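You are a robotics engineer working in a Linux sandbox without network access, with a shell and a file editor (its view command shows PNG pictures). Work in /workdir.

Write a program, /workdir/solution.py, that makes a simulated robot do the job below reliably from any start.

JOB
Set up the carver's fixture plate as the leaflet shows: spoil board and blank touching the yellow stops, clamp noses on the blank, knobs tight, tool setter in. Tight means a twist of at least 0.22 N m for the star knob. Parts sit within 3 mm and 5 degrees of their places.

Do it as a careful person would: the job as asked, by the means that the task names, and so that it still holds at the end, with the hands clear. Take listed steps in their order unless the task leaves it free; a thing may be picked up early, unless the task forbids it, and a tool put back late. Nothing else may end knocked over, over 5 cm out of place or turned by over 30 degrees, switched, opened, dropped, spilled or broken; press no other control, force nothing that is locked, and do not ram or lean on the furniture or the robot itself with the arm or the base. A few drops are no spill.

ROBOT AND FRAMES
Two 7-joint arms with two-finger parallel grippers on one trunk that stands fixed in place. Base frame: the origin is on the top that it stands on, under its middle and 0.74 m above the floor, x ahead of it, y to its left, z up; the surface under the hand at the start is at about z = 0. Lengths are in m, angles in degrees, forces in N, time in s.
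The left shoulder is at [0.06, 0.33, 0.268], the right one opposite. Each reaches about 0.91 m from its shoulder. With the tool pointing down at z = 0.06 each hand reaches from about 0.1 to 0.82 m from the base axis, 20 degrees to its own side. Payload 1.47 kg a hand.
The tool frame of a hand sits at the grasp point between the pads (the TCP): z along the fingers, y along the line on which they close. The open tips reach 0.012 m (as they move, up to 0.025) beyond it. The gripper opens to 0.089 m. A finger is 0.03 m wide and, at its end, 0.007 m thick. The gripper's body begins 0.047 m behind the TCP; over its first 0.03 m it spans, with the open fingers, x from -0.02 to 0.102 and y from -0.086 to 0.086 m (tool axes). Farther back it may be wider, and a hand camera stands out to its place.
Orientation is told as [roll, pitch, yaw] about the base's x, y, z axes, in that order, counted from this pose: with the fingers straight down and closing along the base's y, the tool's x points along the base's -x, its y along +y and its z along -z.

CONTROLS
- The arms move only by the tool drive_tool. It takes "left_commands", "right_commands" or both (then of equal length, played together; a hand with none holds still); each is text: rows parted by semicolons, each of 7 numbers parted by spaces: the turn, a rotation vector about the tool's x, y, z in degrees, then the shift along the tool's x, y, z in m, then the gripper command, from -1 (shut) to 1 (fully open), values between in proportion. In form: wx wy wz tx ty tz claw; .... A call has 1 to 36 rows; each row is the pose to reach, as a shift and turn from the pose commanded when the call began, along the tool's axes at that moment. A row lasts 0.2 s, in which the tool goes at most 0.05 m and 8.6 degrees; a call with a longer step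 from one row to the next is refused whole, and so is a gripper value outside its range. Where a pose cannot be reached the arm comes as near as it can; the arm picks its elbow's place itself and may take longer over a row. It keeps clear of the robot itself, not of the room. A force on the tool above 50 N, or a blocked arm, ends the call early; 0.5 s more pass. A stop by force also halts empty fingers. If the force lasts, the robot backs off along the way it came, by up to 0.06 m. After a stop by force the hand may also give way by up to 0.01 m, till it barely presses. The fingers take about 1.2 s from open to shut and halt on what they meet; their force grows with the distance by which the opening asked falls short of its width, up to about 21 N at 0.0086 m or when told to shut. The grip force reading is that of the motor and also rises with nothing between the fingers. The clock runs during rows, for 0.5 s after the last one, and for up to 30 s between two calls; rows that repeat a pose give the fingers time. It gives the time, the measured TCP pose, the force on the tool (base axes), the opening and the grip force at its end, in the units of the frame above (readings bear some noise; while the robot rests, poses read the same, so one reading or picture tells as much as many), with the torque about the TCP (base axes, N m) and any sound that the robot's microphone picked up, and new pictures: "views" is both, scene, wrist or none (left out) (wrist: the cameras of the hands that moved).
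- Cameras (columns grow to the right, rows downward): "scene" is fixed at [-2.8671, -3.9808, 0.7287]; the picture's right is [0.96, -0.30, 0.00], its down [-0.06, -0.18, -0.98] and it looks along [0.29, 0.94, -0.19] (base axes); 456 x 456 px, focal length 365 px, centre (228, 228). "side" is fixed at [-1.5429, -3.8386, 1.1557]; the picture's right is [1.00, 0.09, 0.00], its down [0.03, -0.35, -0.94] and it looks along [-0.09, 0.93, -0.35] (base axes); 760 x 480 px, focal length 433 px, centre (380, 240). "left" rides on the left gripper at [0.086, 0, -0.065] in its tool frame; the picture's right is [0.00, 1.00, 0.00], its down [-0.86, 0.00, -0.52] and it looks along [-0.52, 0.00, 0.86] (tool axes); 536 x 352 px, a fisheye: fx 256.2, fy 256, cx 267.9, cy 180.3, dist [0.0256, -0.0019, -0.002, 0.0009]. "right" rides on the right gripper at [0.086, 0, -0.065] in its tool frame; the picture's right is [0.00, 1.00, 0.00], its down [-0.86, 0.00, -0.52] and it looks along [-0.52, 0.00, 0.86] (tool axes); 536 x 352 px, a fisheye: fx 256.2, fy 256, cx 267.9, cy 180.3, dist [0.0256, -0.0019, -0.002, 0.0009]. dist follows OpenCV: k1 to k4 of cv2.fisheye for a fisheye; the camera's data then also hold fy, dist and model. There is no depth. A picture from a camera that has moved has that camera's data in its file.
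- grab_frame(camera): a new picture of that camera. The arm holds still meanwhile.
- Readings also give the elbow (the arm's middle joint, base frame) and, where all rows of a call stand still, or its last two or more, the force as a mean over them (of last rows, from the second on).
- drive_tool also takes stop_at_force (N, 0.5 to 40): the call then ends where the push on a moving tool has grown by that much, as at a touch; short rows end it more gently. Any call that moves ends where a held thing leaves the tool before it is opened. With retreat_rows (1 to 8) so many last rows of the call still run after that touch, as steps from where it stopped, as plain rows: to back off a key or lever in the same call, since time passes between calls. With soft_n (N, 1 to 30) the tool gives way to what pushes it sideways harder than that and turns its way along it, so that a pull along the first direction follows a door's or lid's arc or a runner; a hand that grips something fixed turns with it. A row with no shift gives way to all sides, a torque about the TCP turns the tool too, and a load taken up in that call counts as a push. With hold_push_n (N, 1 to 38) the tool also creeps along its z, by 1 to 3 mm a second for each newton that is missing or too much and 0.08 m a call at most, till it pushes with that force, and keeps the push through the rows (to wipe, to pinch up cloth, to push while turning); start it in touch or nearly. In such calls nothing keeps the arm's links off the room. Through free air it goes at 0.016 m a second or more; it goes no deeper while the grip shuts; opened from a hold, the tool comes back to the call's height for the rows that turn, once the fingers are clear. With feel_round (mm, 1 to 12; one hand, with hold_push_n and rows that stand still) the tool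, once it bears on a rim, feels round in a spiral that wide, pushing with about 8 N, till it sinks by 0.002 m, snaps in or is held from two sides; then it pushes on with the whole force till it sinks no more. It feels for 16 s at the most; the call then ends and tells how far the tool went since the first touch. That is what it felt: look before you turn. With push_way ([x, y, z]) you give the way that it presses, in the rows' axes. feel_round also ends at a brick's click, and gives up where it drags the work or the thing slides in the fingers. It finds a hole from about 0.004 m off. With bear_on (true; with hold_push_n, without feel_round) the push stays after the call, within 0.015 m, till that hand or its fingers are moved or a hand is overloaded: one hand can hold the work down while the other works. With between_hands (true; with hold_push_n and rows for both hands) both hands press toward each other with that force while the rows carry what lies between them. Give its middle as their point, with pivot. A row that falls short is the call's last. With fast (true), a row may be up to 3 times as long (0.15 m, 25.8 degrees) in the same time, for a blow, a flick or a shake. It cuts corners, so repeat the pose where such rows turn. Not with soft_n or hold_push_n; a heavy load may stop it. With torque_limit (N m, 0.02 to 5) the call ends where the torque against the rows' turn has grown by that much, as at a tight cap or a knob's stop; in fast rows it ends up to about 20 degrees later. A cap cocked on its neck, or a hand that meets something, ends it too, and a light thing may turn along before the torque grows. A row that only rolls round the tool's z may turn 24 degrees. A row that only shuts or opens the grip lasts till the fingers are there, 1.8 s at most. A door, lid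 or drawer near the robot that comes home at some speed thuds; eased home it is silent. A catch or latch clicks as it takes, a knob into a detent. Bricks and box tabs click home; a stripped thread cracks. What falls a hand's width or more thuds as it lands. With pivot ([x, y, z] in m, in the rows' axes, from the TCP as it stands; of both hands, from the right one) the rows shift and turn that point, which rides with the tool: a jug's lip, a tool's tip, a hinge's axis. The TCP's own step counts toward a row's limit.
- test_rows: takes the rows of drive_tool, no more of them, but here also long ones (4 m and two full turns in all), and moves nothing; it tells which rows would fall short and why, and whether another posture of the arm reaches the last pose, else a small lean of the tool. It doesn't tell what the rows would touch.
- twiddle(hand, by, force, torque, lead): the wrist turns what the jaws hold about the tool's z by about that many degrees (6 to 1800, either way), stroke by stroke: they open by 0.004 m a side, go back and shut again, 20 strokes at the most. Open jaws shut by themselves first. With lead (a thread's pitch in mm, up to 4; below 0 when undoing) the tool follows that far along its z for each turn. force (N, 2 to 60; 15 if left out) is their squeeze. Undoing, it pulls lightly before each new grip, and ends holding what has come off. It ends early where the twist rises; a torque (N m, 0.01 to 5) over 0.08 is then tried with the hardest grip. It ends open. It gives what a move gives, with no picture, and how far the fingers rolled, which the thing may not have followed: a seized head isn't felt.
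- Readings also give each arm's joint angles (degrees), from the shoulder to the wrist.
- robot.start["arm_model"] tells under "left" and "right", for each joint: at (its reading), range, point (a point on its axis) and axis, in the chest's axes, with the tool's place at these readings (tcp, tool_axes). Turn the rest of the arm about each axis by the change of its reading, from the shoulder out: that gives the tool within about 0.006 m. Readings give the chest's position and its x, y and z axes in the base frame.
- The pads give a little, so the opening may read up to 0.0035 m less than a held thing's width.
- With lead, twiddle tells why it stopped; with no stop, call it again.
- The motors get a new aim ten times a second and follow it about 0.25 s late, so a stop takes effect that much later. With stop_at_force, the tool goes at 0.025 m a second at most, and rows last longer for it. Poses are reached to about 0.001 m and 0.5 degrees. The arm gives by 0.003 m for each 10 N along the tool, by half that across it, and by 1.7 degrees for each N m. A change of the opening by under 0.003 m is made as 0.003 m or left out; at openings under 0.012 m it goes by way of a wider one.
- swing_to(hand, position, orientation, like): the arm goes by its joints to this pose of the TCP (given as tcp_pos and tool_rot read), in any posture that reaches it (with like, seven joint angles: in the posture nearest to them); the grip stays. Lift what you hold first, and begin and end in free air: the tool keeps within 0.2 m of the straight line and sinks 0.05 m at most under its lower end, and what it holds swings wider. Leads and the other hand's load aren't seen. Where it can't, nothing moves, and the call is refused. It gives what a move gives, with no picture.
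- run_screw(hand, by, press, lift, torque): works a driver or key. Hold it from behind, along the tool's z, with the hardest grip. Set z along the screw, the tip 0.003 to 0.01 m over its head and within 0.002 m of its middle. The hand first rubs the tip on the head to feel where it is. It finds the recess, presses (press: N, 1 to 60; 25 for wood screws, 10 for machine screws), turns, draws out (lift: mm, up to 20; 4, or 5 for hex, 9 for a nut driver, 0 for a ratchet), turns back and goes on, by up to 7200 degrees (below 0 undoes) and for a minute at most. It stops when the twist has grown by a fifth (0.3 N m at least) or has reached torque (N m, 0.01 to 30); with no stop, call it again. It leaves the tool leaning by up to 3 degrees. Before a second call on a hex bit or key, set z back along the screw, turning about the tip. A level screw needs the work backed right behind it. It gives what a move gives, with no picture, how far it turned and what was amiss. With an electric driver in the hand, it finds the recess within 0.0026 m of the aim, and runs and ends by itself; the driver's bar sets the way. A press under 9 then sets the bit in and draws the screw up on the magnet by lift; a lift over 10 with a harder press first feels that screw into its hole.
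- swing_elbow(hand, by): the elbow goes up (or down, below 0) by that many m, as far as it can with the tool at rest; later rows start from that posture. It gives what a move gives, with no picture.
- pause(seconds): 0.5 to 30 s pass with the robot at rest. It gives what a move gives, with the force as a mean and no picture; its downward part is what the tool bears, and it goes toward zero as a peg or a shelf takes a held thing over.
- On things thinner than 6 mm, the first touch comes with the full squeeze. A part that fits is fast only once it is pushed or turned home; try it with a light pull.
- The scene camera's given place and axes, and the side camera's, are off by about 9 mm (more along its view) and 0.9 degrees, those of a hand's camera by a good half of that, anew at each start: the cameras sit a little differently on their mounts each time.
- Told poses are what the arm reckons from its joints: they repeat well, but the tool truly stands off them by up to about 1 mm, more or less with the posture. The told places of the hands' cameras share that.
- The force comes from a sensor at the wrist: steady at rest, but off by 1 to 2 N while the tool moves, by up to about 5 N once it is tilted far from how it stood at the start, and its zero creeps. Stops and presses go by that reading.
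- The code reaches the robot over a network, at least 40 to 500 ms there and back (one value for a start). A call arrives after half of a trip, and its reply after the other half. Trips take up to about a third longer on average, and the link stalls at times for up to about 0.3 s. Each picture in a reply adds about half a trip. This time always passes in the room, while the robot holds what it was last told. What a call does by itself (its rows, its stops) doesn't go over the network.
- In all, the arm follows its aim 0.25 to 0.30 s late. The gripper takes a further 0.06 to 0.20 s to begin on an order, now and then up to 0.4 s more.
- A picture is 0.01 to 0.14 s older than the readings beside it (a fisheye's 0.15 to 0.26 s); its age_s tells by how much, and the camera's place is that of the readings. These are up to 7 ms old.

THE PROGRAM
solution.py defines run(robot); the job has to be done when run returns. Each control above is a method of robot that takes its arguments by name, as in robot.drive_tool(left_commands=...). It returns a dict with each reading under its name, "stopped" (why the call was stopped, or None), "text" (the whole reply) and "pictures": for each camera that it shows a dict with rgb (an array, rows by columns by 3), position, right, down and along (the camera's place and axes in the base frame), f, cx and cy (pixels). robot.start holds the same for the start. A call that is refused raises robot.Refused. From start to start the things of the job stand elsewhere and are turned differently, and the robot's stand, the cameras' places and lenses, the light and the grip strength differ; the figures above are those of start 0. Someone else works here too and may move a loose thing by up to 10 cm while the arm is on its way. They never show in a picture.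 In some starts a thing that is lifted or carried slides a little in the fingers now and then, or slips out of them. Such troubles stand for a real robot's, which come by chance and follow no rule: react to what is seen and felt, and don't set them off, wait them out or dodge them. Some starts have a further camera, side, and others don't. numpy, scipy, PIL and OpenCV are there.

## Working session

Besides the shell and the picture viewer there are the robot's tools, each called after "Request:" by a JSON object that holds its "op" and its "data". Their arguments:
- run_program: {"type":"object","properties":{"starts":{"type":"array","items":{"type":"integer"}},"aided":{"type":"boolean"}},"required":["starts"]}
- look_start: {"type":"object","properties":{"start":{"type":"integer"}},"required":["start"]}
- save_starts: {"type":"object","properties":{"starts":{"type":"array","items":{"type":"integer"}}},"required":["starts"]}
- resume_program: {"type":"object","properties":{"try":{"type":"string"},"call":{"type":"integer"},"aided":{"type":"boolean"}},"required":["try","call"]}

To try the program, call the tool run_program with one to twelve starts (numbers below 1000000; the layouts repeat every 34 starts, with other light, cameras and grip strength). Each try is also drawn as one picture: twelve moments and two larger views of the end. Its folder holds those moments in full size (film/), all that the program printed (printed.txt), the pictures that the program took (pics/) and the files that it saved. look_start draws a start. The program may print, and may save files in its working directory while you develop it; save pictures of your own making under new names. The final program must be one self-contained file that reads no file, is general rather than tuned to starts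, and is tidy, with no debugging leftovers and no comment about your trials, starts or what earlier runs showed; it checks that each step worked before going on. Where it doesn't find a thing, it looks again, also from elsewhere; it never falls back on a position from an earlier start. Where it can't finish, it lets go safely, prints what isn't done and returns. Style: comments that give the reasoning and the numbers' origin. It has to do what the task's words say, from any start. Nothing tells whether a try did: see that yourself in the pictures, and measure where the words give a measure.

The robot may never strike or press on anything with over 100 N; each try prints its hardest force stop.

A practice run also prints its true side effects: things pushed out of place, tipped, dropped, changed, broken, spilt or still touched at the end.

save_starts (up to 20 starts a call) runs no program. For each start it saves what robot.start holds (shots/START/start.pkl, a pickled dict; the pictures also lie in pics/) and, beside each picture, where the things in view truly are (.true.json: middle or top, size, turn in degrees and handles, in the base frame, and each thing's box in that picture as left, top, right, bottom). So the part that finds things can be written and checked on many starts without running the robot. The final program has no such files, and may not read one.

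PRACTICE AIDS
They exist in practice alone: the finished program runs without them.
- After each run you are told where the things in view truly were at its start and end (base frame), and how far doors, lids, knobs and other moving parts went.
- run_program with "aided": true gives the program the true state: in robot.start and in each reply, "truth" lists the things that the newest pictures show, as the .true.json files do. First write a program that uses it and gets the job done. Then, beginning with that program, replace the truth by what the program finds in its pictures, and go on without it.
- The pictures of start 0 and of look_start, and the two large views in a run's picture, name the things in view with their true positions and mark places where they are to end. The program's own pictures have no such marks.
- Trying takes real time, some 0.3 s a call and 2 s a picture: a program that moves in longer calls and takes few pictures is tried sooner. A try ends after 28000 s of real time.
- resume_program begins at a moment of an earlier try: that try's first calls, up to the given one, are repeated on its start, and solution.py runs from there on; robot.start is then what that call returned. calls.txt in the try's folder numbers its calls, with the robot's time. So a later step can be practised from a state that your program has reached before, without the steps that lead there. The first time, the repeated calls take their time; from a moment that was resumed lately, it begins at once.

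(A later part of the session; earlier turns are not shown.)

```bash
cd /workdir; cat src/f_job.py
```

```text
# ------------------------------------------------------------------------------- handling a part

# A push that counts as a touch: the force reading is off by up to 2 N while the tool moves.
TOUCH = 4.5
# At rest the reading is steady, and this push will do: both boards slide under 1.5 N.
SNUG = 2
# A push that counts as running into something on a way that should be free.
BUMP = 8
# Near a touch each row goes 1 mm: a stop acts 0.25 s late and the arm gives 0.3 mm for each N.
CREEP = 0.001
# How far a part may be off the planned grip, along and about the tool's axes: just gripped, it
# still stands at the height at which it was seen; once lifted it can slide any way along the pads.
GRIPPED = np.array([0.003, 0.0003, 0.0002, 0.005, 0.01, 0.005])
FIRM = np.array([0.0002, 0.0003, 0.0002, 0.005, 0.005, 0.005])
SLIDING = np.array([0.001, 0.0003, 0.004, 0.005, 0.1, 0.005])


class Handler:
    """Picks parts up, carries them and sets them down, with whichever arm the plan names.

    part is the one being worked on. Grasps are planned as if a knob were round; spun is the turn
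    about its axis from that to where its lobes really are.
    """

    def __init__(self, bench):
        self.bench = bench
        self.part = self.grasp = self.spun = None

    @property
    def arm(self):
        return self.bench.arm

    @property
    def holding(self):
        return self.part is not None and self.part.held is not None

    def descend(self, tool, above):
        """Come down to a little above a tool pose, ready to stop at anything in the way."""
        arm, target = self.arm, shift(above * Z) @ tool
        over = shift(max(arm.T[2, 3] - target[2, 3], 0) * Z) @ target
        if not arm.can_drive([over, tool, over]):
            raise Trouble("the arm cannot come straight down there")
        if arm.drive(line(arm.T, over, 0.01) + line(over, target, 0.005), stop_at_force=BUMP):
            raise Trouble("the hand met something on its way down")
        if norm((arm.T - target)[:3, 3]) > 0.003:
            raise Trouble("the arm fell short on its way down")

    def lower(self, tool, above, below):
        """Creep down through a tool pose until something is felt; tells how far above it that was."""
        self.arm.move(shift(-below * Z) @ tool, CREEP, shift(above * Z) @ tool, stop_at_force=TOUCH)
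        return self.arm.T[2, 3] - tool[2, 3]

    def hold(self, held):
        self.part.held, self.part.T = held, self.arm.T @ held
        self.grasp = self.grasp._replace(held=held)
        self.arm.load = apply(held, self.part.shape.corners)

    def in_hand(self, view, held, leeway, searches=(6, 4, 3, 3)):
        """The held part's pose in the tool frame as a view has it, and the misfit.

        Any change of colour counts as an edge: the hand's shadow and the glare alter the part's own.
        """
        T, misfit = fit(self.part.shape, view.tool @ held @ self.spun, [view], leeway, view.tool[:3, :3], searches, ANY)
        return inv(view.tool) @ T @ inv(self.spun), misfit

    def pick(self, part, way, grasp):
        arm, self.part, self.grasp, self.spun = self.arm, part, grasp, inv(way.tool @ grasp.held) @ part.T
        self.descend(way.tool, 0.008)
        part.views = []
        arm.move(way.tool, 2 * CREEP, shift(0.008 * Z) @ way.tool, stop_at_force=BUMP)
        if arm.T[2, 3] > way.tool[2, 3] + 0.0025:
            raise Trouble("the fingers met something beside it")
        # The pads centre the part between them; along them it stays where it was.
        expected = shift((inv(arm.T) @ way.tool)[:3, 3] * (1, 0, 1)) @ grasp.held
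        arm.set_opening(0)
        # The pads give by up to 3.5 mm, and a knob is 3 mm wider over two opposite lobes.
        if not -0.0045 < arm.opening - grasp.width < 0.0035:
            raise Trouble("the fingers did not close on it")
        view = self.bench.showing(part, arm.T @ expected, arm.picture())
        # A pose well off the expected one has to suit the edges clearly better.
        fits = [self.in_hand(view, shift(x * X) @ expected, GRIPPED) for x in (0, -0.012, -0.006, 0.006, 0.012)]
        held, misfit = min(fits, key=lambda result: result[1] + CLEARLY * (norm((result[0] - expected)[:3, 3]) > 0.004))
        seen, coloured = view.agreement(part.shape, arm.T @ held)
        dev("grip", part.shape.name, arm.side, "tilt", round(angle(way.tool[:3, 2], -Z)), "open", arm.opening, "at", part.middle, "fit", (held - expected)[:3, 3] * 1000, misfit, seen, coloured, "q", np.degrees(arm.q).round().astype(int).tolist())
        dev("   way up", misfit, self.in_hand(view, expected @ CLAMP.reversed, GRIPPED)[1] - misfit, part.T[2, :3], TRUE(part)) if part.shape is CLAMP else None
        # Rolled over onto its back a clamp looks much the same; only this picture is close enough to tell.
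        if part.shape is CLAMP and self.in_hand(view, expected @ CLAMP.reversed, GRIPPED)[1] < misfit - CLEARLY / 3:
            part.T = part.T @ CLAMP.reversed
            raise Trouble("it lies the other way up")
        if seen < 0.2:
            held = expected
        elif coloured < 0.3 or (misfit > 0.7 and seen > 0.6) or norm((held - expected)[:3, 3]) > 0.005:
            raise Trouble("it does not sit in the fingers as planned")
        part.picked.append(part.T)
        # The sighting before the grip and the one in it are about equally good.
        self.hold(blend(expected, held, 0.5 * (misfit < 0.5)))
        if arm.move(shift(0.015 * Z) @ arm.T, 0.005, stop_at_force=2 * BUMP):
            self.let_go()
        if not self.holding or arm.rise():
            raise Trouble("it did not come up with the hand")

    def has_slid(self):
        """Take up a new pose in the fingers if it suits the newest picture clearly better."""
        if self.arm.opening < self.grasp.width - 0.006:
            raise Trouble("it has slipped out of the fingers")
        view = self.arm.view()
        as_before = self.in_hand(view, self.part.held, FIRM, (3, 3))[1]
        starts = [shift([x, 0, z]) @ self.part.held for x, z in ((0, 0), (0, 0.003), (0, 0.006), (0, 0.01), (0.003, 0))]
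        held, misfit = min((self.in_hand(view, start, SLIDING) for start in starts), key=lambda result: result[1])
        dev("in hand", (held - self.part.held)[:3, 3] * 1000, np.degrees(rotation_between(self.part.held, held))[1], as_before, misfit, "SLID" * int(misfit < as_before - 0.12))
        if misfit > as_before - CLEARLY:
            return False
        self.hold(held)
        return True

    def carry(self, goals, square=False):
        """Bring the held part over the handiest goal; returns that goal and the view from there."""
        for _ in range(3):
            way = plan_delivery(self.arm, self.part.shape, self.grasp, goals,
                                self.bench.relief(without=self.part), square)
            if way is None:
                raise Trouble("there is no room to set it down as it is held")
            goal = way.tool @ self.part.held
            self.bench.send(self.arm, way.posture)
            view = self.bench.look()
            if not self.has_slid():
                return goal, view
        raise Trouble("it keeps sliding in the fingers")

    def let_go(self, slack=0.004):
        part = self.part
        part.T = self.arm.T @ part.held
        self.arm.set_opening(self.grasp.width + 2 * slack)
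        part.held, self.arm.load, part.views = None, NO_LOAD, []

    def leave(self):
        if self.arm.rise():
            raise Trouble("the hand caught on something as it rose")

    def lay_by(self):
        """Set the held part down on a bare spot, as nearly upright as the grip allows.

        If it has turned in the fingers, it may have to come down askew or just as it hangs.
        """
        arm, part, bench = self.arm, self.part, self.bench
        self.leave()
        askew = [[turn(inv(part.held)[:3, 1], a) for a in (lean, -lean)] for lean in (5, 15, 30)]
        upright, *others = attitudes(part.shape, part.picked[-1])
        for turns in (upright, askew[0], *others, *askew[1:], [TOOL_DOWN @ part.held]):
            goals = lay_bys(bench, part, turns)
            if plan_delivery(arm, part.shape, self.grasp, goals, bench.relief(without=part)):
                break
        tool = self.carry(goals)[0] @ inv(part.held)
        self.descend(tool, 0.006)
        self.lower(tool, 0.006, 0.006)
        self.let_go(0.006)
        self.leave()
        bench.digest(bench.look(), part)

    def slide(self, part, way, move, by_top):
        """Slide a part along with the shut fingertips, pressing on its top or pushing it from behind."""
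        arm = way.arm
        self.bench.send(arm, way.posture, 0)
        self.descend(way.tool, 0.004 * by_top)
        part.views = []
        if not by_top:
            arm.move(shift(move) @ arm.T, 0.003, stop_at_force=BUMP)
            part.T = shift((arm.T - way.tool)[:3, 3] * (1, 1, 0) - RUN_UP * unit(move)) @ part.T
            # The tips may have got under its side.
            arm.move(shift(-0.01 * unit(move)) @ arm.T)
        elif self.lower(way.tool, 0.004, 0.004) > -0.0035:
            # The pressure needs a second to build up.
            arm.drive([arm.T] * 5 + line(arm.T, shift(move) @ arm.T, 0.004), hold_push_n=TOUCH)
            part.T = shift(move) @ part.T
        self.leave()

    def recover(self):
        """After a mishap: put down what is still held, get clear, and look at what lies below."""
        arm, part = self.arm, self.part
        if self.holding and arm.opening > self.grasp.width - 0.006:
            return self.lay_by()
        if self.holding:
            self.bench.parts.remove(part)
            part.held, arm.load = None, NO_LOAD
        if arm.opening > arm.aim + 0.003:
            arm.set_opening(arm.opening + 0.008)
        self.leave()
        arm.set_opening(max(arm.aim, 0.04))
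        self.bench.digest(self.bench.look(), part)


# --------------------------------------------------------------------------------------- the job

Step = collections.namedtuple("Step", "shape place")
# The leaflet's steps in their order, each part with its pose in the plate's frame.
STEPS = ([Step(STOP, shift([*xy, -SPIGOT])) for xy in STOP_HOLES]
         + [Step(SPOIL, turn(Z, 90)), Step(BLANK, shift(SPOIL.height * Z) @ turn(Z, 90))]
         + [Step(POST, shift([*xy, -SPIGOT])) for xy in POST_HOLES]
         + [Step(CLAMP, shift([*xy, STACK]) @ turn(Z, 180 * (xy[0] > 0)) @ shift(-CLAMP_HOLE)) for xy in STUDS]
         + [Step(KNOB, shift([*xy, STACK + CLAMP.height])) for xy in STUDS]
         + [Step(SETTER, shift([*POCKET, -POCKET_DEPTH]))])
# How far above its place a part first meets the rim of its hole or the tip of its stud.
ENTRY = {**SUNK, CLAMP: STUD_HEIGHT - STACK, KNOB: STUD_HEIGHT - STACK - CLAMP.height}
# Offsets to try where a part does not go in: rings no further apart than the fits are loose.
SEARCH = [r * turn(Z, a)[:3, 0]
          for r, spacing in ((0, 360), (0.0012, 60), (0.0024, 36)) for a in range(0, 360, spacing)]
# The studs' pitch in mm, and a twist with a good margin over the 0.22 N m that counts as tight.
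PITCH, TIGHT = 1.25, 0.3


class Job(Handler):
    def __init__(self, robot):
        super().__init__(Bench(robot))
        self.fitted = [None] * len(STEPS)

    def open_steps(self):
        return [n for n, part in enumerate(self.fitted) if part is None or part.place is None]

    def work(self):
        """Do the first open step until none is left; a step opens again if its part is disturbed."""
        self.bench.get_bearings()
        self.bench.survey()
        tries, upset = collections.Counter(), False
        while self.open_steps():
            n = self.open_steps()[0]
            tries[n] += 1
            if tries[n] > 14:
                raise Trouble(f"the {STEPS[n].shape.name} could not be put in its place")
            try:
                if upset:
                    self.recover()
                    upset = False
                self.attempt(n, tries[n] % 3 == 0)
                for arm in self.bench.arms if n not in self.open_steps() else ():
                    arm.shunned.clear()
            except Trouble as trouble:
                print(f"{STEPS[n].shape.name}: {trouble}.")
                # Whatever the cause, another posture is worth trying next.
                self.arm.shunned.append(self.arm.tried)
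                upset = True

    def attempt(self, n, afresh):
        """A board that lies nearly in its place is only pushed home, unless that has failed twice."""
        step = STEPS[n]
        for part in self.bench.loose(step.shape) if step.shape in BOARDS and not afresh else ():
            off = cdist(apply(part.T, step.shape.corners), apply(self.bench.plate @ step.place, step.shape.corners))
            if off.min(1).max() < 0.012:
                self.part = part
                return self.finish(n)
        return self.seat(n) if self.fetch(step) else self.lay_by()

    def goals(self, step):
        spin = ROUND if step.shape is KNOB else step.shape.spin
        # A board is set down 3 mm short of the stops and then pushed up to them.
        place = shift(-0.003 * (X + Y) * (step.shape in BOARDS)) @ step.place
        return [self.bench.plate @ place @ turn(Z, a) for a in range(0, 360, spin)]

    def choose(self, step):
        """The next move as (part, way, grasp, whether it ends in the step's place).

        A part that cannot go there in one move is first stood on a bare spot; one that cannot
        be picked at all has its neighbours cleared away.
        """
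        bench = self.bench
        footprint = apply(bench.plate @ step.place, step.shape.corners)
        parts = sorted(bench.loose(step.shape),
                       key=lambda part: (not bench.on_plate(part.middle), part is not self.part,
                                         part.lean > 30, part.misfit > 0.4))
        if not parts:
            raise Trouble("none is to be seen")
        intruders = [part for part in bench.movable()
                     if beyond(footprint, apply(part.T, part.shape.skin)).min() < 0.004]
        gaps = {part: beyond(np.vstack(part.bodies), apply(parts[0].T, step.shape.skin)).min()
                for part in bench.movable() if part not in parts}
        neighbours = sorted((part for part in gaps if gaps[part] < 0.06), key=gaps.get)
        for twist, in_the_way in ((PLAIN_TWIST, []), (np.inf, neighbours)):
            for part in parts:
                if not bench.lying_on(part) and not set(intruders) - {part}:
                    plan = plan_move(bench, part, self.goals(step), twist, step.shape is KNOB, step.shape in BOARDS)
                    if plan:
                        return part, *plan, True
            for part in [*intruders, *bench.lying_on(parts[0]), *parts, *in_the_way]:
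                for turns in attitudes(part.shape, part.T):
                    plan = (not bench.lying_on(part)
                            and plan_move(bench, part, lay_bys(bench, part, turns), twist, anyhow=True))
                    if plan:
                        return part, *plan, False
        self.part = parts[0]
        plan = self.part.certain and plan_slide(bench, self.part)
        if plan:
            dev("slide", self.part.middle, plan[1], plan[2], plan[0].arm.side, plan[0].tool[:3, 2], np.degrees(plan[0].posture).round().tolist())
            self.slide(self.part, *plan)
        bench.inspect(self.part)
        raise Trouble("it had to be slid into the open" if plan else "no hand can get at it")

    def fetch(self, step):
        """Pick up the part that has to move next; tells whether it can go straight to its place."""
        bench = self.bench
        if not bench.loose(step.shape):
            bench.survey([step.shape], [] if self.part is None else [self.part.middle])
        looked_at, inspected = None, []
        for _ in range(8):
            self.part, way, grasp, direct = self.choose(step)
            # Someone may move things while the arm is on its way, so the last look is from close by.
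            ready = looked_at is self.part and way.arm is self.arm and norm((way.tool - self.arm.T)[:2, 3]) < 0.03
            bench.send(way.arm, way.posture, way.opening)
            if ready:
                self.pick(self.part, way, grasp)
                return direct
            bench.digest(bench.look(), self.part)
            if self.part in bench.parts and not self.part.certain and self.part not in inspected:
                bench.inspect(self.part)
                inspected.append(self.part)
            if self.part not in bench.parts:
                raise Trouble("it is no longer where it was")
            looked_at = self.part
        raise Trouble("it does not stay in one place")

    def seat(self, n):
        bench, part, step = self.bench, self.part, STEPS[n]
        goal, view = self.carry(self.goals(step), part.shape is KNOB)
        plate = plate_seen_from(view, bench.plate, goal[:3, 3])
        dev("plate", (plate - bench.plate)[:3, 3] * 1000)
        tool = plate @ inv(bench.plate) @ goal @ inv(part.held)
        if part.shape in BOARDS:
            self.lay_board(tool)
        elif part.shape is KNOB:
            self.screw_down(tool)
        else:
            self.insert(tool, ENTRY[part.shape])
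        self.leave()
        self.finish(n)

    def finish(self, n):
        part, place = self.part, STEPS[n].place
        if part.shape in BOARDS:
            self.push_home(part, place)
        self.fitted[n], part.place, part.T = part, place, self.bench.plate @ place
        self.check(part)

    def insert(self, tool, entry):
        """Feel a pin or the setter into its hole, or a clamp over its stud."""
        self.descend(tool, entry + 0.004)
        for offset in SEARCH:
            aim = shift(offset) @ tool
            height = self.lower(aim, entry + 0.002, 0.003)
            dev("insert", offset * 1000, (self.arm.T - tool)[:3, 3] * 1000, self.arm.force)
            if height < entry / 2:
                return self.let_go()
            self.arm.move(shift((entry + 0.003) * Z) @ aim)
        raise Trouble("it does not go in")

    def lay_board(self, tool):
        self.descend(tool, 0.005)
        height = self.lower(tool, 0.005, 0.004)
        dev("board", (self.arm.T - tool)[:3, 3] * 1000)
        if height > 0.003:
            raise Trouble("it does not come down flat")
        self.let_go()

    def push_home(self, board, place):
        """Push lengthwise, then across with the fingers apart to square the board, until a look shows it home.

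        Only the very last push is firm: a board that slides along a stop under load may jump off it.
        """
        for allowed in (PLAY, 1.5 * PLAY, 2 * PLAY):
            self.push_boards(Y, 0)
            self.push_boards(X, 0.03, firmly=board.shape is BLANK)
            board.T = self.bench.plate @ place
            gap, lean = self.bench.against_stops(board, self.fitted[:len(STOP_HOLES)])
            dev("against", gap * 1000, lean)
            if lean > 3.5:
                raise Trouble("it leans a stop over")
            if gap < allowed:
                return
        raise Trouble("it does not stay against the stops")

    def push_boards(self, direction, opening, firmly=False):
        """Push the boards up to the stops with the fingers' edges; firmly: until the stops push back.

        The stops sit loose in their holes, and a blank that stands 1 mm proud of the spoil board
        leans them over by 6 degrees. So the edges span both boards, with the tips a little ahead.
        """
        bench = self.bench
        home = apply(STEPS[3].place, SPOIL.corners) @ direction
        now = [apply(inv(bench.plate) @ part.T, part.shape.corners) @ direction for part in bench.parts
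               if part.shape in BOARDS and bench.on_plate(part.middle)]
        gap = home.min() - np.min([home, *now]) + 0.006
        edge = (bench.plate @ shift((home.min() + PLAY / 2 - gap) * direction + 0.006 * Z)
                @ turn(np.cross(direction, Z), 3))
        spot = tip_reach(opening) * Z - FINGER_WIDTH / 2 * direction
        tools = [edge @ tool_pose(spot, angle(X, direction) + flip) for flip in (0, 180)]
        options = itertools.chain(*ways(bench.arms, tools, [opening] * 2, bench.relief(), [0]))
        way = min(options, key=lambda way: way.cost + (way.arm is not self.arm), default=None)
        if way is None:
            raise Trouble("there is no room to push it up to the stops")
        arm, along = way.arm, bench.plate[:3, :3] @ direction
        bench.send(arm, way.posture, way.opening)
        self.descend(way.tool, 0)
        idle = arm.feel(0 * along)

        def short():
            return gap + (way.tool - arm.T)[:3, 3] @ along

        arm.move(shift(short() * along) @ arm.T, CREEP, stop_at_force=TOUCH)
        # A stop by force comes late, at some 10 N, so the rest is felt in small steps.
        met = False
        for _ in range(15):
            if not met and (firmly or short() > PLAY / 2):
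                met = (idle - arm.feel(0.3 * CREEP * along)) @ along > SNUG
        home = short() < 2 * PLAY and (met or not firmly)
        dev("push", direction, short() * 1000, gap * 1000, met)
        arm.move(shift(-0.006 * along) @ arm.T)
        self.leave()
        if not home:
            raise Trouble("it does not meet the stops")

    def screw_down(self, tool):
        arm, entry = self.arm, ENTRY[KNOB]
        self.descend(tool, entry + 0.004)
        height = self.lower(tool, entry + 0.004, 0.003 - entry)
        dev("knob on stud", (arm.T - tool)[:3, 3] * 1000, arm.force)
        if abs(height - entry) > 0.0025:
            raise Trouble("it does not meet the stud's tip")
        rolled, travel = 0, 360e3 * entry / PITCH
        while rolled < 1.5 * travel:
            stopped = arm.call("twiddle", hand=arm.side, by=900, lead=PITCH, torque=TIGHT)
            rolled += arm.reply["fingers rolled"]
            dev("twiddle", (arm.T - tool)[:3, 3] * 1000, rolled, stopped, np.degrees(arm.q).round().astype(int).tolist())
            # One rise of the twist may be a jolt; it counts when a fresh grip meets it again at once.
            if stopped and arm.reply["fingers rolled"] < 15:
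                break
        self.let_go()
        if "torque asked" not in (stopped or ""):
            raise Trouble("it does not get tight")
        if rolled < 0.85 * travel:
            raise Trouble("it got tight before it was down on the clamp")

    def check(self, newest):
        """Look over the fitted parts; one that two views show astray counts as loose again."""
        bench = self.bench
        if self.arm.aim < 0.04:
            self.arm.set_opening(0.04)
        views = [bench.look()]
        # A knob that has got tight on its stud can be nowhere else.
        for part in [part for part in self.fitted
                     if part is not None and part.place is not None and part.shape is not KNOB]:
            verdict, T = bench.astray(part, views[-1])
            verdicts = [verdict]
            while (len(verdicts) < 4 and False not in verdicts and verdicts.count(True) < 2
                   and (part is newest or True in verdicts)):
                views.append(bench.look_at(part.middle, 0.2, unlike=views[-2:]))
                verdict, T = bench.astray(part, views[-1])
                verdicts.append(verdict)
            if verdicts.count(True) >= 2:
                print(f"The {part.shape.name} is not in its place.")
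                part.place, part.T = None, T
        bench.digest(views[-1])

    def stand_down(self):
        """Put down what is still held, take both hands clear, and tell what is left undone."""
        for action in [self.recover] * 2 * bool(self.open_steps()) + [arm.retire for arm in self.bench.arms]:
            try:
                action()
            except Trouble as trouble:
                print(f"While standing down: {trouble}.")
        undone = [STEPS[n].shape.name for n in self.open_steps()]
        print("Not done: " + ", ".join(undone) + "." if undone else "The fixture is set up.")


def run(robot):
    job = Job(robot)
    try:
        job.work()
    except Trouble as trouble:
        print(f"Giving up: {trouble}.")
    job.stand_down()
```

```bash
cd /workdir; cat src/b_vision.py
```

```text
# --------------------------------------------------------------------------------------- seeing

ANY = "any colour"


def sample(image, uv):
    uv = uv.astype(np.float32)
    flat = uv.reshape(len(uv), -1, 2)
    out = cv2.remap(image, flat[..., 0], flat[..., 1], cv2.INTER_LINEAR, borderMode=cv2.BORDER_REPLICATE)
    return out.reshape(uv.shape[:-1] + image.shape[2:])


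def chroma(rgb):
    """Log ratios red/green and green/blue, which shade leaves alone, and log brightness."""
    log = np.log(cv2.GaussianBlur(rgb.astype(np.float32), (0, 0), 0.8) + 3)
    return log[..., 0] - log[..., 1], log[..., 1] - log[..., 2], log[..., 1]


def bench_tint(rgb):
    """The bench's colour ratios in a wide view, which cancel the camera's colour cast.

    Nearly all of such a view is grey or the yellower bench, so the two are split on green/blue.
    """
    a, b, light = chroma(rgb)
    pale = (abs(a - 0.1) < 0.3) & (abs(b - 0.12) < 0.33) & (light > np.log(60))
    a, b = a[pale], b[pale]
    split = np.percentile(b, [5, 95]).mean()
    for _ in range(6):
        split = (np.median(b[b > split]) + np.median(b[b <= split])) / 2
    return np.median(a[b > split]), np.median(b[b > split])


class View:
    """A hand camera's picture, with the pose of the tool that it rode on.

    The images derived from it take 12 MB, so only those in use are kept; copies of a view share them.
    """

    def __init__(self, picture, side, tool, mount, tint):
        self.rgb = np.asarray(picture["rgb"])
        self.focal = np.array([picture["f"], picture.get("fy", picture["f"])])
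        self.centre = np.array([picture["cx"], picture["cy"]])
        self.dist = np.asarray(picture["dist"])
        self.side, self.tool, self.tint = side, tool, tint
        self.set_mount(mount)
        # The lens draws a circle of about 280 px; outside it the picture is black.
        v, u = np.indices(self.rgb.shape[:2])
        self.clear = np.hypot(u - self.centre[0], v - self.centre[1]) < 1.03 * self.focal[0]
        self.clear[:2] = self.clear[-2:] = self.clear[:, :2] = self.clear[:, -2:] = False
        self.on_bench = self.clear.copy()
        self.painted = {}

    def __hash__(self):
        return id(self.rgb)

    def __eq__(self, other):
        return self.rgb is other.rgb

    @functools.lru_cache(4)
    def colours(self):
        """The two colour ratios against the bench's, and the brightness."""
        a, b, light = chroma(self.rgb)
        return a - self.tint[0], b - self.tint[1], light

    @functools.lru_cache(4)
    def linear(self):
        """Blur mixes light linearly, so edges are located in gamma-free values."""
        return cv2.GaussianBlur((self.rgb.astype(np.float32) / 255) ** 2.2, (0, 0), 0.5)

    def set_mount(self, mount):
        self.T = self.tool @ mount
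        self.eye = self.T[:3, 3]

    def local(self, points):
        return (np.asarray(points) - self.eye) @ self.T[:3, :3]

    def lens(self, local):
        r = np.hypot(local[..., 0], local[..., 1]) + 1e-12
        theta = np.minimum(np.arctan2(r, local[..., 2]), 1.6)
        bent = theta * np.polyval([*self.dist[::-1], 1], theta ** 2)
        return self.centre + self.focal * local[..., :2] * (bent / r)[..., None]

    def project(self, points):
        return self.lens(self.local(points))

    def ground(self, uv, level):
        """Where the rays through pixels meet a level plane; rays that miss it end far away."""
        d = (np.asarray(uv) - self.centre) / self.focal
        bent = theta = norm(d, axis=-1, keepdims=True) + 1e-12
        for _ in range(4):
            theta = bent / np.polyval([*self.dist[::-1], 1], theta ** 2)
        ray = np.concatenate([d / bent * np.sin(theta), np.cos(theta)], -1) @ self.T[:3, :3].T
        return self.eye + ray * (level - self.eye[2]) / np.minimum(ray[..., 2:], -1e-3)

    def at(self, mask, uv):
        """A mask's values at pixels, False outside the picture."""
        u, v = np.round(uv[..., 0]).astype(int), np.round(uv[..., 1]).astype(int)
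        inside = (u >= 0) & (u < mask.shape[1]) & (v >= 0) & (v < mask.shape[0])
        return inside & mask[v * inside, u * inside]

    def cover(self, bodies, grow=0):
        """The pixels that convex bodies (corners in the base frame) cover."""
        mask = np.zeros(self.clear.shape, np.uint8)
        for corners in bodies:
            local = self.local(corners)
            if local[:, 2].max() < 0.005:
                continue
            local[:, 2] = np.maximum(local[:, 2], 0.005)
            rim = local[cv2.convexHull((local[:, :2] / local[:, 2:]).astype(np.float32), returnPoints=False)[:, 0]]
            # Straight edges bend in a fisheye, so each is drawn in pieces.
            t = np.linspace(0, 1, 2 + 60 // len(rim), endpoint=False)[:, None]
            rim = (rim[:, None] * (1 - t) + np.roll(rim, -1, 0)[:, None] * t).reshape(-1, 3)
            cv2.fillPoly(mask, [np.round(self.lens(rim) * 8).astype(np.int32)], 1, shift=3)
        return cv2.dilate(mask, disc(grow)) > 0

    @functools.lru_cache(12)
    def mask(self, shape):
        """How much each pixel looks like the shape's colour, from 0 to 1.

        The limits lie between the parts' typical ratios against the bench: yellow (0.2, 1.4),
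        red (1.3, -0.1), blue (-0.6, -0.8), green (-0.85, 0.35), wood (0.2, 0.1), any grey
        (-0.1, -0.25). They lean toward grey because glare pales the colours.
        """
        a, b, _ = self.colours()
        if shape.kind is STOP:
            return ramp(b - 0.6 * np.maximum(a, 0), 0.3, 0.55) * ramp(a, -0.35, -0.2) * ramp(a, 0.7, 0.5)
        if shape.kind is POST:
            return ramp(a - 0.8 * b, 0.35, 0.6) * ramp(a, 0.22, 0.38)
        if shape.kind is CLAMP:
            return ramp(-a - b, 0.55, 0.8) * ramp(-b, 0.33, 0.45)
        if shape.kind is SETTER:
            return ramp(b - a, 0.08, 0.28) * ramp(-a, 0.1, 0.24)
        if shape.kind is KNOB:
            return self.knob_mask()
        return ramp(a - 0.25 * b, 0.05, 0.11) * ramp(a, 0.5, 0.38) * ramp(b, 0.55, 0.42)

    def knob_mask(self):
        """A knob is colourless and darker than what lies round it; in glare only a little darker.

        Its sides take the bench's tint, but are 1.7 darker (log units) where shadows are 1.1 at most.
        Toppled, it shows its hub, as yellow as a stop; the star is taken to go on behind that.
        """
        a, b, light = self.colours()
        small = cv2.resize(light, None, fx=0.25, fy=0.25, interpolation=cv2.INTER_AREA)
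        around = cv2.morphologyEx(small, cv2.MORPH_CLOSE, np.ones((25, 25), np.uint8))
        darker = cv2.resize(around, light.shape[::-1]) - light
        grey = ramp(np.hypot(a + 0.09, b + 0.25), 0.26, 0.16)
        on_bench = ramp(darker, 0.12, 0.3) * ramp(-b, 0.09, 0.17) * self.on_bench
        side = ramp(darker, 1.15, 1.45) * ramp(np.hypot(a + 0.03, b + 0.08), 0.2, 0.12)
        star = np.maximum(grey * np.maximum(ramp(darker, 0.55, 0.85), on_bench), side)
        closed = cv2.morphologyEx(star, cv2.MORPH_CLOSE, np.ones((41, 41), np.uint8))
        return np.maximum(star, np.minimum(closed, cv2.dilate(self.mask(STOP), disc(3))))

    def wood_kind(self, patch):
        """Against the bench round it, the blank is 0.0 yellower and 0.5 darker (log units),
        the spoil board 0.06 and 0.25, the block 0.19 and 0.05."""
        a, b, light = self.colours()
        around = (cv2.dilate(patch.astype(np.uint8), disc(14)) > 0) & self.clear & (abs(a) < 0.06) & (abs(b) < 0.12)
        tone = np.median(b[patch])
        if around.sum() > 50:
            darker = np.percentile(light[around], 70) - np.median(light[patch])
            tone += 0.08 * (0.38 - darker) - np.median(b[around])
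        return BLANK if tone < 0.028 else SPOIL if tone < 0.135 else BLOCK

    def edges(self, shape, uv, normal, search):
        """How far along each outward normal the shape's colour ends (px), and where it does.

        In place of a shape, DARK asks for the end of a dark patch and ANY for any change of colour.
        """
        steps = np.arange(-search - 3, search + 3.1, 0.5)
        along = uv[:, None] + normal[:, None] * steps[:, None]
        if shape is ANY:
            values = np.dstack([sample(image, along) for image in self.colours()]) * (1, 1, 0.6)
        else:
            values = sample(self.colours()[2], along) / -0.6 if shape is DARK else sample(self.mask(shape), along)
        total = np.cumsum(values, 1)
        k = np.arange(6, len(steps) - 6)
        drop = (total[:, k - 1] - total[:, k - 5] - total[:, k + 4] + total[:, k]) / 4
        if shape is ANY:
            change = norm(drop, axis=2)
            drop = (change == maximum_filter1d(change, 7, axis=1)) * change / (change + 0.08)
        best = (drop - 0.15 * abs(steps[k]) / search).argmax(1)
        offset, found = steps[k][best], drop[np.arange(len(uv)), best] > 0.5
        # The true edge lies where the colour is half way from the inside's to the outside's.
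        for _ in range(2):
            across = offset[:, None] + np.linspace(-2.5, 2.5, 11)
            colours = sample(self.linear(), uv[:, None] + normal[:, None] * across[..., None])
            span = colours[:, :1] - colours[:, -1:]
            share = ((colours - colours[:, -1:]) * span).sum(2) / ((span ** 2).sum(2) + 1e-9)
            share = np.clip(share, 0, 1)
            offset = offset + np.clip(0.5 * (share.sum(1) - 0.5) - 2.5, -1, 1)
        return offset, found

    def outline(self, shape, T):
        """Points (part frame) on the visible outline, their pixels and their outward normals."""
        local = [self.local(apply(T, piece)) for piece in shape.pieces]
        flat = [self.focal * p[:, :2] / np.maximum(p[:, 2:], 0.01) for p in local]
        hulls = [cv2.convexHull(p.astype(np.float32), returnPoints=False)[:, 0] for p in flat]
        rims = [p[hull] for p, hull in zip(flat, hulls)]
        sides = [np.roll(rim, -1, 0) - rim for rim in rims]
        points, ahead = [], []
        for n, (piece, hull) in enumerate(zip(shape.pieces, hulls)):
            ends = np.r_[0, np.cumsum(norm(sides[n], axis=1))]
            spots = np.arange(0.5, ends[-1], max(1.5, ends[-1] / 250))
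            i = np.searchsorted(ends, spots) - 1
            t = ((spots - ends[i]) / (ends[i + 1] - ends[i]))[:, None]
            spot, free = rims[n][i] + t * sides[n][i], np.ones(len(i), bool)
            for m in set(range(len(rims))) - {n}:
                outward = unit(sides[m])[:, ::-1] * (1, -1)
                free &= ((spot[:, None] - rims[m]) * outward).sum(2).max(1) > 0.7
            start, end = piece[hull[i]], piece[np.roll(hull, -1)[i]]
            points.append((start + t * (end - start))[free])
            ahead.append((start + t * (end - start) + 0.0005 * unit(end - start))[free])
        points = np.vstack(points)
        uv = self.project(apply(T, points))
        normal = unit(self.project(apply(T, np.vstack(ahead))) - uv)[:, ::-1] * (1, -1)
        seen = self.at(self.usable(shape), uv)
        return points[seen], uv[seen], normal[seen]

    def usable(self, shape):
        """Pixels that are neither hidden nor painted in the shape's colour."""
        return self.clear & ~self.painted[shape.kind] if shape.kind in self.painted else self.clear

    def silhouette(self, shape, T):
        """The shape's own colour as a small 0/1 picture, and that picture's top left pixel."""
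        rims = [self.project(apply(T, piece)) for piece in shape.pieces]
        if shape.radius > 0.08:
            rims = [self.project(apply(T, shape.skin[::7]))]
        origin = np.floor(np.vstack(rims).min(0)).astype(int)
        size = np.ceil(np.vstack(rims).max(0)).astype(int) - origin + 1
        image = np.zeros(size[::-1], np.float32)
        sight = unit(self.eye - apply(T, shape.middle))
        marks = [self.project(apply(T, c)) for c, facing in shape.marks if sight @ T[:3, :3] @ facing > 0.15]
        for value, group in ((1, rims), (0, marks)):
            for rim in group:
                cv2.fillConvexPoly(image, cv2.convexHull(np.round((rim - origin) * 8).astype(np.int32)), value, shift=3)
        return image, origin

    def agreement(self, shape, T):
        """Shares of the silhouette that are in sight (over paint, by half), and of those that have the colour."""
        image, origin = self.silhouette(shape, T)
        uv = np.argwhere(image > 0)[:, ::-1] + origin
        clear, uv = self.at(self.clear, uv).sum(), uv[self.at(self.usable(shape), uv)]
        return ((clear + len(uv)) / max(2 * image.sum(), 1),
                self.mask(shape)[uv[:, 1], uv[:, 0]].mean() if len(uv) else 0.0)


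# How far a pose may stray from its first guess: shifts along, then turns (radians) about x, y, z.
RESTING = np.array([0.05, 0.05, 0.0003, 0.004, 0.004, 0.5])
ANYHOW = np.array([0.05, 0.05, 0.006, 0.3, 0.3, 0.5])


def fit(shape, guess, views, leeway=RESTING, axes=np.eye(3), searches=(8, 5, 3, 3), colour=None):
    """Move a pose until the shape's outline lies on the edges in the views.

    Returns the pose and its misfit: 0 if every outline point has an edge on it, 1 if none has
    one within 1.5 px. Blur fattens or thins a shape, so each view gets an outline width of its
    own; all but the last may also slip a little, as the arm's error differs with its posture.
    """
    T, state = guess, np.zeros(6 + 3 * len(views))
    pivot = apply(guess, shape.middle)
    prior = np.r_[leeway, [0.3, 0.4, 0.4] * (len(views) - 1), 0.3, 0.01, 0.01] ** -2.0
    for search in (*searches, None):
        rows, gaps, total = [], [], 0
        for n, view in enumerate(views):
            points, uv, normal = view.outline(shape, T)
            if len(points) < 8:
                continue
            own = np.kron(np.eye(len(views))[n], np.c_[np.ones(len(uv)), normal])
            offset, found = view.edges(colour or shape, uv + normal * (own @ state[6:])[:, None], normal, search or 3)
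            total += len(points)
            world = apply(T, points)
            moves = [*axes.T, *(np.cross(axis, world - apply(T, shape.middle)) for axis in axes.T)]
            slopes = [((view.project(world + 1e-5 * move) - uv) * normal).sum(1) / 1e-5 for move in moves]
            rows.append(np.c_[np.transpose(slopes), own][found])
            gaps.append(offset[found])
        if not rows:
            return T, 1.0
        rows, gaps = np.vstack(rows), np.concatenate(gaps)
        if search is None:
            return T, 1 - np.maximum(1 - (gaps / 1.5) ** 2, 0).sum() / total
        step = np.zeros(len(state))
        for scale in (search, search / 2, search / 4, search / 5):
            # Neighbouring edge points err together, so each counts as if it were good to 1 px only.
            weight = 1 / (1 + ((gaps - rows @ step) / scale) ** 2) ** 2
            step = np.linalg.solve(rows.T * weight @ rows + np.diag(prior), rows.T @ (weight * gaps) - prior * state)
        state += step
        T = (shift(pivot + axes @ state[:3]) @ pose(Rotation.from_rotvec(axes @ state[3:6]).as_matrix())
             @ shift(-pivot) @ guess)


def blobs(mask, least):
    """(pixels, middle) of each patch of a mask that is at least so large, the largest first."""
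    _, labels, stats, middles = cv2.connectedComponentsWithStats(mask.astype(np.uint8))
    order = 1 + np.argsort(-stats[1:, cv2.CC_STAT_AREA])
    return [(labels == k, middles[k]) for k in order if stats[k, cv2.CC_STAT_AREA] >= least]


def guess_poses(view, shape, patch, levels):
    """The few resting poses that best account for a patch of colour, each with its rarity."""
    pixels = np.argwhere(patch)[:, ::-1]
    low, high, middle = pixels.min(0), pixels.max(0), pixels.mean(0)
    rim = int(1.3 * shape.radius * view.focal[0] / norm(view.ground(middle, max(levels)) - view.eye)) + 4
    # A covered pixel counts +1 if it belongs to the patch, -1 if it has another colour, 0 if hidden.
    evidence = np.where(patch, 1, np.minimum(2 * view.mask(shape) - 1, 0)) * view.usable(shape)
    evidence = np.pad(evidence.astype(np.float32), rim)[low[1]:high[1] + 2 * rim + 1, low[0]:high[0] + 2 * rim + 1]
    scored = []
    for level, (turned, yaws, rarity) in itertools.product(levels, shape.rests):
        for yaw in yaws:
            rest = turn(Z, yaw) @ turned
            height = apply(shape.resting(rest, (0, 0), level), shape.middle)[2]
            image, origin = view.silhouette(shape, shape.resting(rest, view.ground(middle, height), level))
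            if (np.array(image.shape) <= evidence.shape).all():
                _, score, _, corner = cv2.minMaxLoc(cv2.matchTemplate(evidence, image, cv2.TM_CCORR))
                spot = view.ground(middle + low - rim + corner - origin, height)
                scored.append((score * (1 - rarity), shape.resting(rest, spot, level),
                               rarity + 0.1 * (level > min(levels))))
    scored.sort(key=lambda guess: -guess[0])
    guesses = []
    for score, T, rarity in scored:
        fresh = all(norm(rotation_between(T, other)) > 0.5 or abs(T[2, 3] - other[2, 3]) > 0.005
                    for other, _ in guesses)
        # The best of each way to rest is tried too, and the upright pose always, as it is by far the likeliest.
        first = all(norm(T[2, :3] - other[2, :3]) > 0.1 for other, _ in guesses)
        least = 0.8 * (T[2, 2] < 0.9) if first else 0.8 if fresh and len(guesses) < 4 else 1
        if score > max(least * scored[0][0], 0):
            guesses.append((T, rarity))
    return guesses


def hole_doubt(view, T):
    """A clamp's outline is nearly the same both ways round; the dark hole tells its nose end."""
    if abs(T[2, 2]) < 0.7:
        return 0.0
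    face = lathe((0.002, 0.01 * (T[2, 2] > 0)))
    hole, other = (view.project(apply(T, face + sign * CLAMP_HOLE)) for sign in (1, -1))
    blue = view.colours()[2] + np.log(view.mask(CLAMP) + 0.3)
    return 0.3 * ramp(sample(blue, hole).mean() - sample(blue, other).mean(), -0.1, 0.2)


def end_doubt(view, shape, T):
    """A knob's star and the setter's body look the same from both ends.

    The share of the part on which the hub or the button is amiss tells them apart.
    """
    mark = shape.marks[0][0]
    body, end = view.cover([apply(T, piece) for piece in shape.pieces]), view.cover([apply(T, mark)])
    hidden = (apply(inv(T), view.eye) - mark.mean(0))[2] * (mark.mean(0) - shape.middle)[2] < 0
    shown = view.mask(STOP) if shape is KNOB else 1 - view.mask(SETTER)
    return (abs(shown - (end & ~(body & hidden))) * (body | end) * view.clear).sum() / max((body | end).sum(), 1)


class Part:
    """One thing on the bench, in the pose that best suits the views that show it.

    held: its pose in the tool frame while it is in a hand; place: its pose on the plate once fitted;
    picked: the poses from which it has been picked up so far.
    """

    def __init__(self, shape, guesses, views):
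        self.shape, self.held, self.place, self.picked = shape, None, None, []
        self.settle(guesses, views)

    def settle(self, guesses, views):
        def tried(guess, rarity, leeway):
            T, misfit = fit(self.shape, guess, views, leeway)
            # It cannot have sunk into what it lies on.
            T = shift(max(self.shape.lowest(guess) * (leeway is RESTING) - self.shape.lowest(T), 0) * Z) @ T
            doubt = hole_doubt(views[-1], T) if self.shape is CLAMP else 0
            if self.shape in (KNOB, SETTER):
                both = (T, T @ self.shape.reversed) if abs(T[2, 2]) < 0.3 else (T,)
                doubt, T = min(((np.mean([end_doubt(view, self.shape, T) for view in views]), T) for T in both),
                               key=lambda pair: pair[0])
            return misfit + rarity + doubt, misfit, T, rarity

        results = sorted((tried(T, rarity, RESTING) for T, rarity in guesses), key=lambda result: result[0])
        self.guesses = [(T, rarity) for _, _, T, rarity in results]
        if results[0][1] > 0.25 and spread(views, apply(results[0][2], self.shape.middle)) > 25:
            # It may lean on something, which only views from different sides can tell.
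            results += [tried(T, rarity + 0.13, ANYHOW) for T, rarity in self.guesses[:3]]
        _, self.misfit, self.T, _ = min(results, key=lambda result: result[0])
        self.views = views

    def take_in(self, sighting):
        """Weigh a new sighting together with the earlier views that bear it out."""
        earlier = [view for view in self.views if sighting.shown_in(view)]
        earlier.sort(key=lambda view: -norm(view.eye - sighting.middle))
        kept = self.guesses[:1] if earlier and self.shape is sighting.shape else []
        self.shape = sighting.shape
        guesses = [(T @ CLAMP.reversed if self.shape is CLAMP and T[:3, 2] @ self.T[:3, 2] < -0.5 else T, rarity)
                   for T, rarity in sighting.guesses + kept]
        self.settle(guesses, earlier[-2:] + sighting.views)

    def shown_in(self, view):
        seen, coloured = view.agreement(self.shape, self.T)
        return seen > 0.6 and coloured > 0.55

    @property
    def middle(self):
        return apply(self.T, self.shape.middle)

    @property
    def range(self):
        return min((norm(self.middle - view.eye) for view in self.views), default=1.0)

    @property
    def certain(self):
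        """Seen from close by; anything but an upright pose that suits well also needs a second view."""
        plain = self.lean < 3 and self.misfit < 0.28
        return self.range < 0.27 and self.misfit < 0.45 and (plain or spread(self.views, self.middle) > 25)

    @property
    def lean(self):
        return angle(self.T[:3, 2], Z)

    @property
    def bodies(self):
        return [apply(self.T, piece) for piece in (*self.shape.pieces, *(corners for corners, _ in self.shape.marks))]


def spread(views, point):
    """The widest angle between the lines on which views see a point."""
    return max(angle(a.eye - point, b.eye - point) for a in views for b in views)


def sight_circle(view, plate, xy, radius, shape):
    """The pixel of the middle of a ring or hole on the plate, or None if its rim isn't all seen."""
    spokes = lathe((1, 0))
    centre = np.array([*xy, 0.0])
    for search in (5, 2):
        rim = centre + radius * spokes
        uv = view.project(apply(plate, rim))
        outward = view.project(apply(plate, rim + 0.001 * spokes)) - uv
        if not view.at(view.clear, uv).all():
            return None
        offset, found = view.edges(shape, uv, unit(outward), search)
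        grown = 0.001 * offset / norm(outward, axis=1)
        for limit in (0.003, 0.001, 0.0005):
            if found.sum() < 19:
                return None
            terms = np.c_[spokes[:, :2], np.ones(len(spokes))]
            change = np.linalg.lstsq(terms[found], grown[found], rcond=None)[0]
            found &= abs(grown - terms @ change) < limit
        centre[:2] += change[:2]
    return view.project(apply(plate, centre)) if found.sum() >= 19 and abs(change[2]) < 0.0012 else None


def find_plate(views):
    """A rough pose of the plate from its pattern of coloured rings, or None."""
    marks = [(shape, view.ground(middle, PLATE_TOP)[:2]) for view in views for shape in (STOP, POST, SETTER)
             for _, middle in blobs((view.mask(shape) > 0.5) & view.clear, 20)]
    if not marks:
        return None
    spots = np.array([spot for _, spot in marks])
    rings = np.array([xy for xy, _, _ in RINGS])
    alike = np.array([[shape is colour for shape, _ in marks] for _, _, colour in RINGS])
    best = (4.0, None)
    for (i, m), (j, n) in itertools.combinations(np.argwhere(alike), 2):
        drawn, seen = rings[j] - rings[i], spots[n] - spots[m]
        if i == j or abs(norm(drawn) - norm(seen)) > 0.012:
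            continue
        T = turn(Z, np.degrees(np.arctan2(seen[1], seen[0]) - np.arctan2(drawn[1], drawn[0])))
        T[:3, 3] = [*((spots[m] + spots[n] - T[:2, :2] @ (rings[i] + rings[j])) / 2), PLATE_TOP]
        gaps = norm((rings @ T[:2, :2].T + T[:2, 3])[:, None] - spots, axis=2) + ~alike
        score = np.maximum(1 - (gaps.min(1) / 0.015) ** 2, 0).sum()
        if score > best[0]:
            best = (score, T)
    return best[1]


def calibrate(views, plate):
    """The camera's true mount and the plate's pose, from views with the wrist turned in between.

    A mount error turns with the wrist while the plate stays put, which tells the two apart; the
    rings' known spacing gives the camera's height. Returns the mount, the plate and the rms (px).
    """
    def unpack(v):
        return (CAMERA_MOUNT @ pose(Rotation.from_rotvec(v[3:6]).as_matrix(), v[:3]),
                shift([v[6], v[7], 0]) @ plate @ turn(Z, np.degrees(v[8])))

    def gaps(v):
        mount, found = unpack(v)
        for view in views:
            view.set_mount(mount)
        errors = [view.project(apply(found, [*xy, 0])) - uv for view, xy, uv in sightings]
        return np.r_[np.ravel(errors), v[:3] / 0.01, v[3:6] / 0.02]

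    sightings, v = [], np.zeros(9)
    for view in views:
        rough = find_plate([view])
        if rough is not None:
            sightings += [(view, xy, uv) for xy, radius, shape in RINGS
                          if (uv := sight_circle(view, rough, xy, radius, shape)) is not None]
    for _ in range(3):
        if len(sightings) < 12:
            return None, None, np.inf
        result = least_squares(gaps, v, x_scale=0.001, loss="soft_l1", f_scale=0.4)
        v, errors = result.x, gaps(result.x)[:-6]
        sightings = [(view, xy, uv) for view in views for xy, radius, shape in CIRCLES
                     if (uv := sight_circle(view, unpack(v)[1], xy, radius, shape)) is not None]
    return *unpack(v), np.sqrt(np.mean(errors ** 2))


def plate_seen_from(view, plate, near):
    """The plate as this one view has it, best near a point: cancels the arm's posture error."""
    rows, gaps = [], []
    for xy, radius, shape in CIRCLES:
        uv = sight_circle(view, plate, xy, radius, shape)
        if uv is not None:
            spot = apply(plate, [*xy, 0])
            error = 0.2 + 4 * norm((spot - near)[:2])
            rows.append((view.project(spot + 1e-4 * np.eye(3)) - view.project(spot)).T / 1e-4 / error)
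            gaps.append((uv - view.project(spot)) / error)
    if len(rows) < 2:
        return plate
    rows, gaps = np.vstack(rows), np.concatenate(gaps)
    # The arm is told to within about 1 mm, and most of that is already in its own calibration.
    move = least_squares(lambda d: np.r_[rows @ d - gaps, d / (0.001, 0.001, 0.0005)], np.zeros(3),
                         x_scale=0.001, loss="soft_l1").x
    return shift(move) @ plate


def bench_share(views, points):
    """For points on the bench's level: how often they have its colour, and how often they are seen."""
    hits, seen = 0, 0
    for view in views:
        uv = view.project(points)
        visible = view.at(view.clear, uv)
        a, b, _ = view.colours()
        hits = hits + (visible & view.at((abs(a) < 0.11) & (abs(b) < 0.125), uv))
        seen = seen + visible
    return hits, seen


def bench_edge(views, start, direction, across):
    """How far from start the bench's colour reaches along a direction, over a strip across it."""
    steps = np.arange(0, 0.9, 0.005)
    points = start + steps[:, None, None] * direction + across[:, None] * np.cross(Z, direction)
    hits, seen = bench_share(views, points)
    # The edge is where the evidence for the bench's colour stops adding up.
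    last = np.cumsum(hits.sum(1) - 0.3 * seen.sum(1)).argmax()
    return steps[last] if hits[last].any() and seen[last + 1:last + 8].sum() >= 20 else None


def find_leaflet(views, plate):
    """The leaflet's pose: bench colour lies just outside its foot and lower sides, none inside."""
    foot, side = np.linspace(-0.205, 0.205, 30), np.linspace(0.005, 0.1, 10)
    slope = unit(LEAFLET_BODY[1] - LEAFLET_BODY[0])

    def border(inset):
        return np.vstack([np.outer(foot, Y) + inset * (slope if inset > 0 else X)]
                         + [np.outer(side, slope) + sign * (0.21 - inset) * Y for sign in (1, -1)])

    best = plate @ shift([0.19, 0, -PLATE_TOP])
    for inset, reach, swing, count in ((0.02, 0.14, 6, 15), (0.008, 0.024, 3, 9), (0.003, 0.006, 1, 7)):
        steps = np.linspace(-reach, reach, count)
        poses = [best @ shift([x, y, 0]) @ turn(Z, a)
                 for x in steps for y in steps for a in np.linspace(-swing, swing, 5)]
        inside, outside = (np.array([apply(T, points) for T in poses]) for points in (border(inset), border(-inset)))
        scores = bench_share(views, outside)[0].sum(1) - 2 * bench_share(views, inside)[0].sum(1)
        best = poses[scores.argmax()]
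    return best
```

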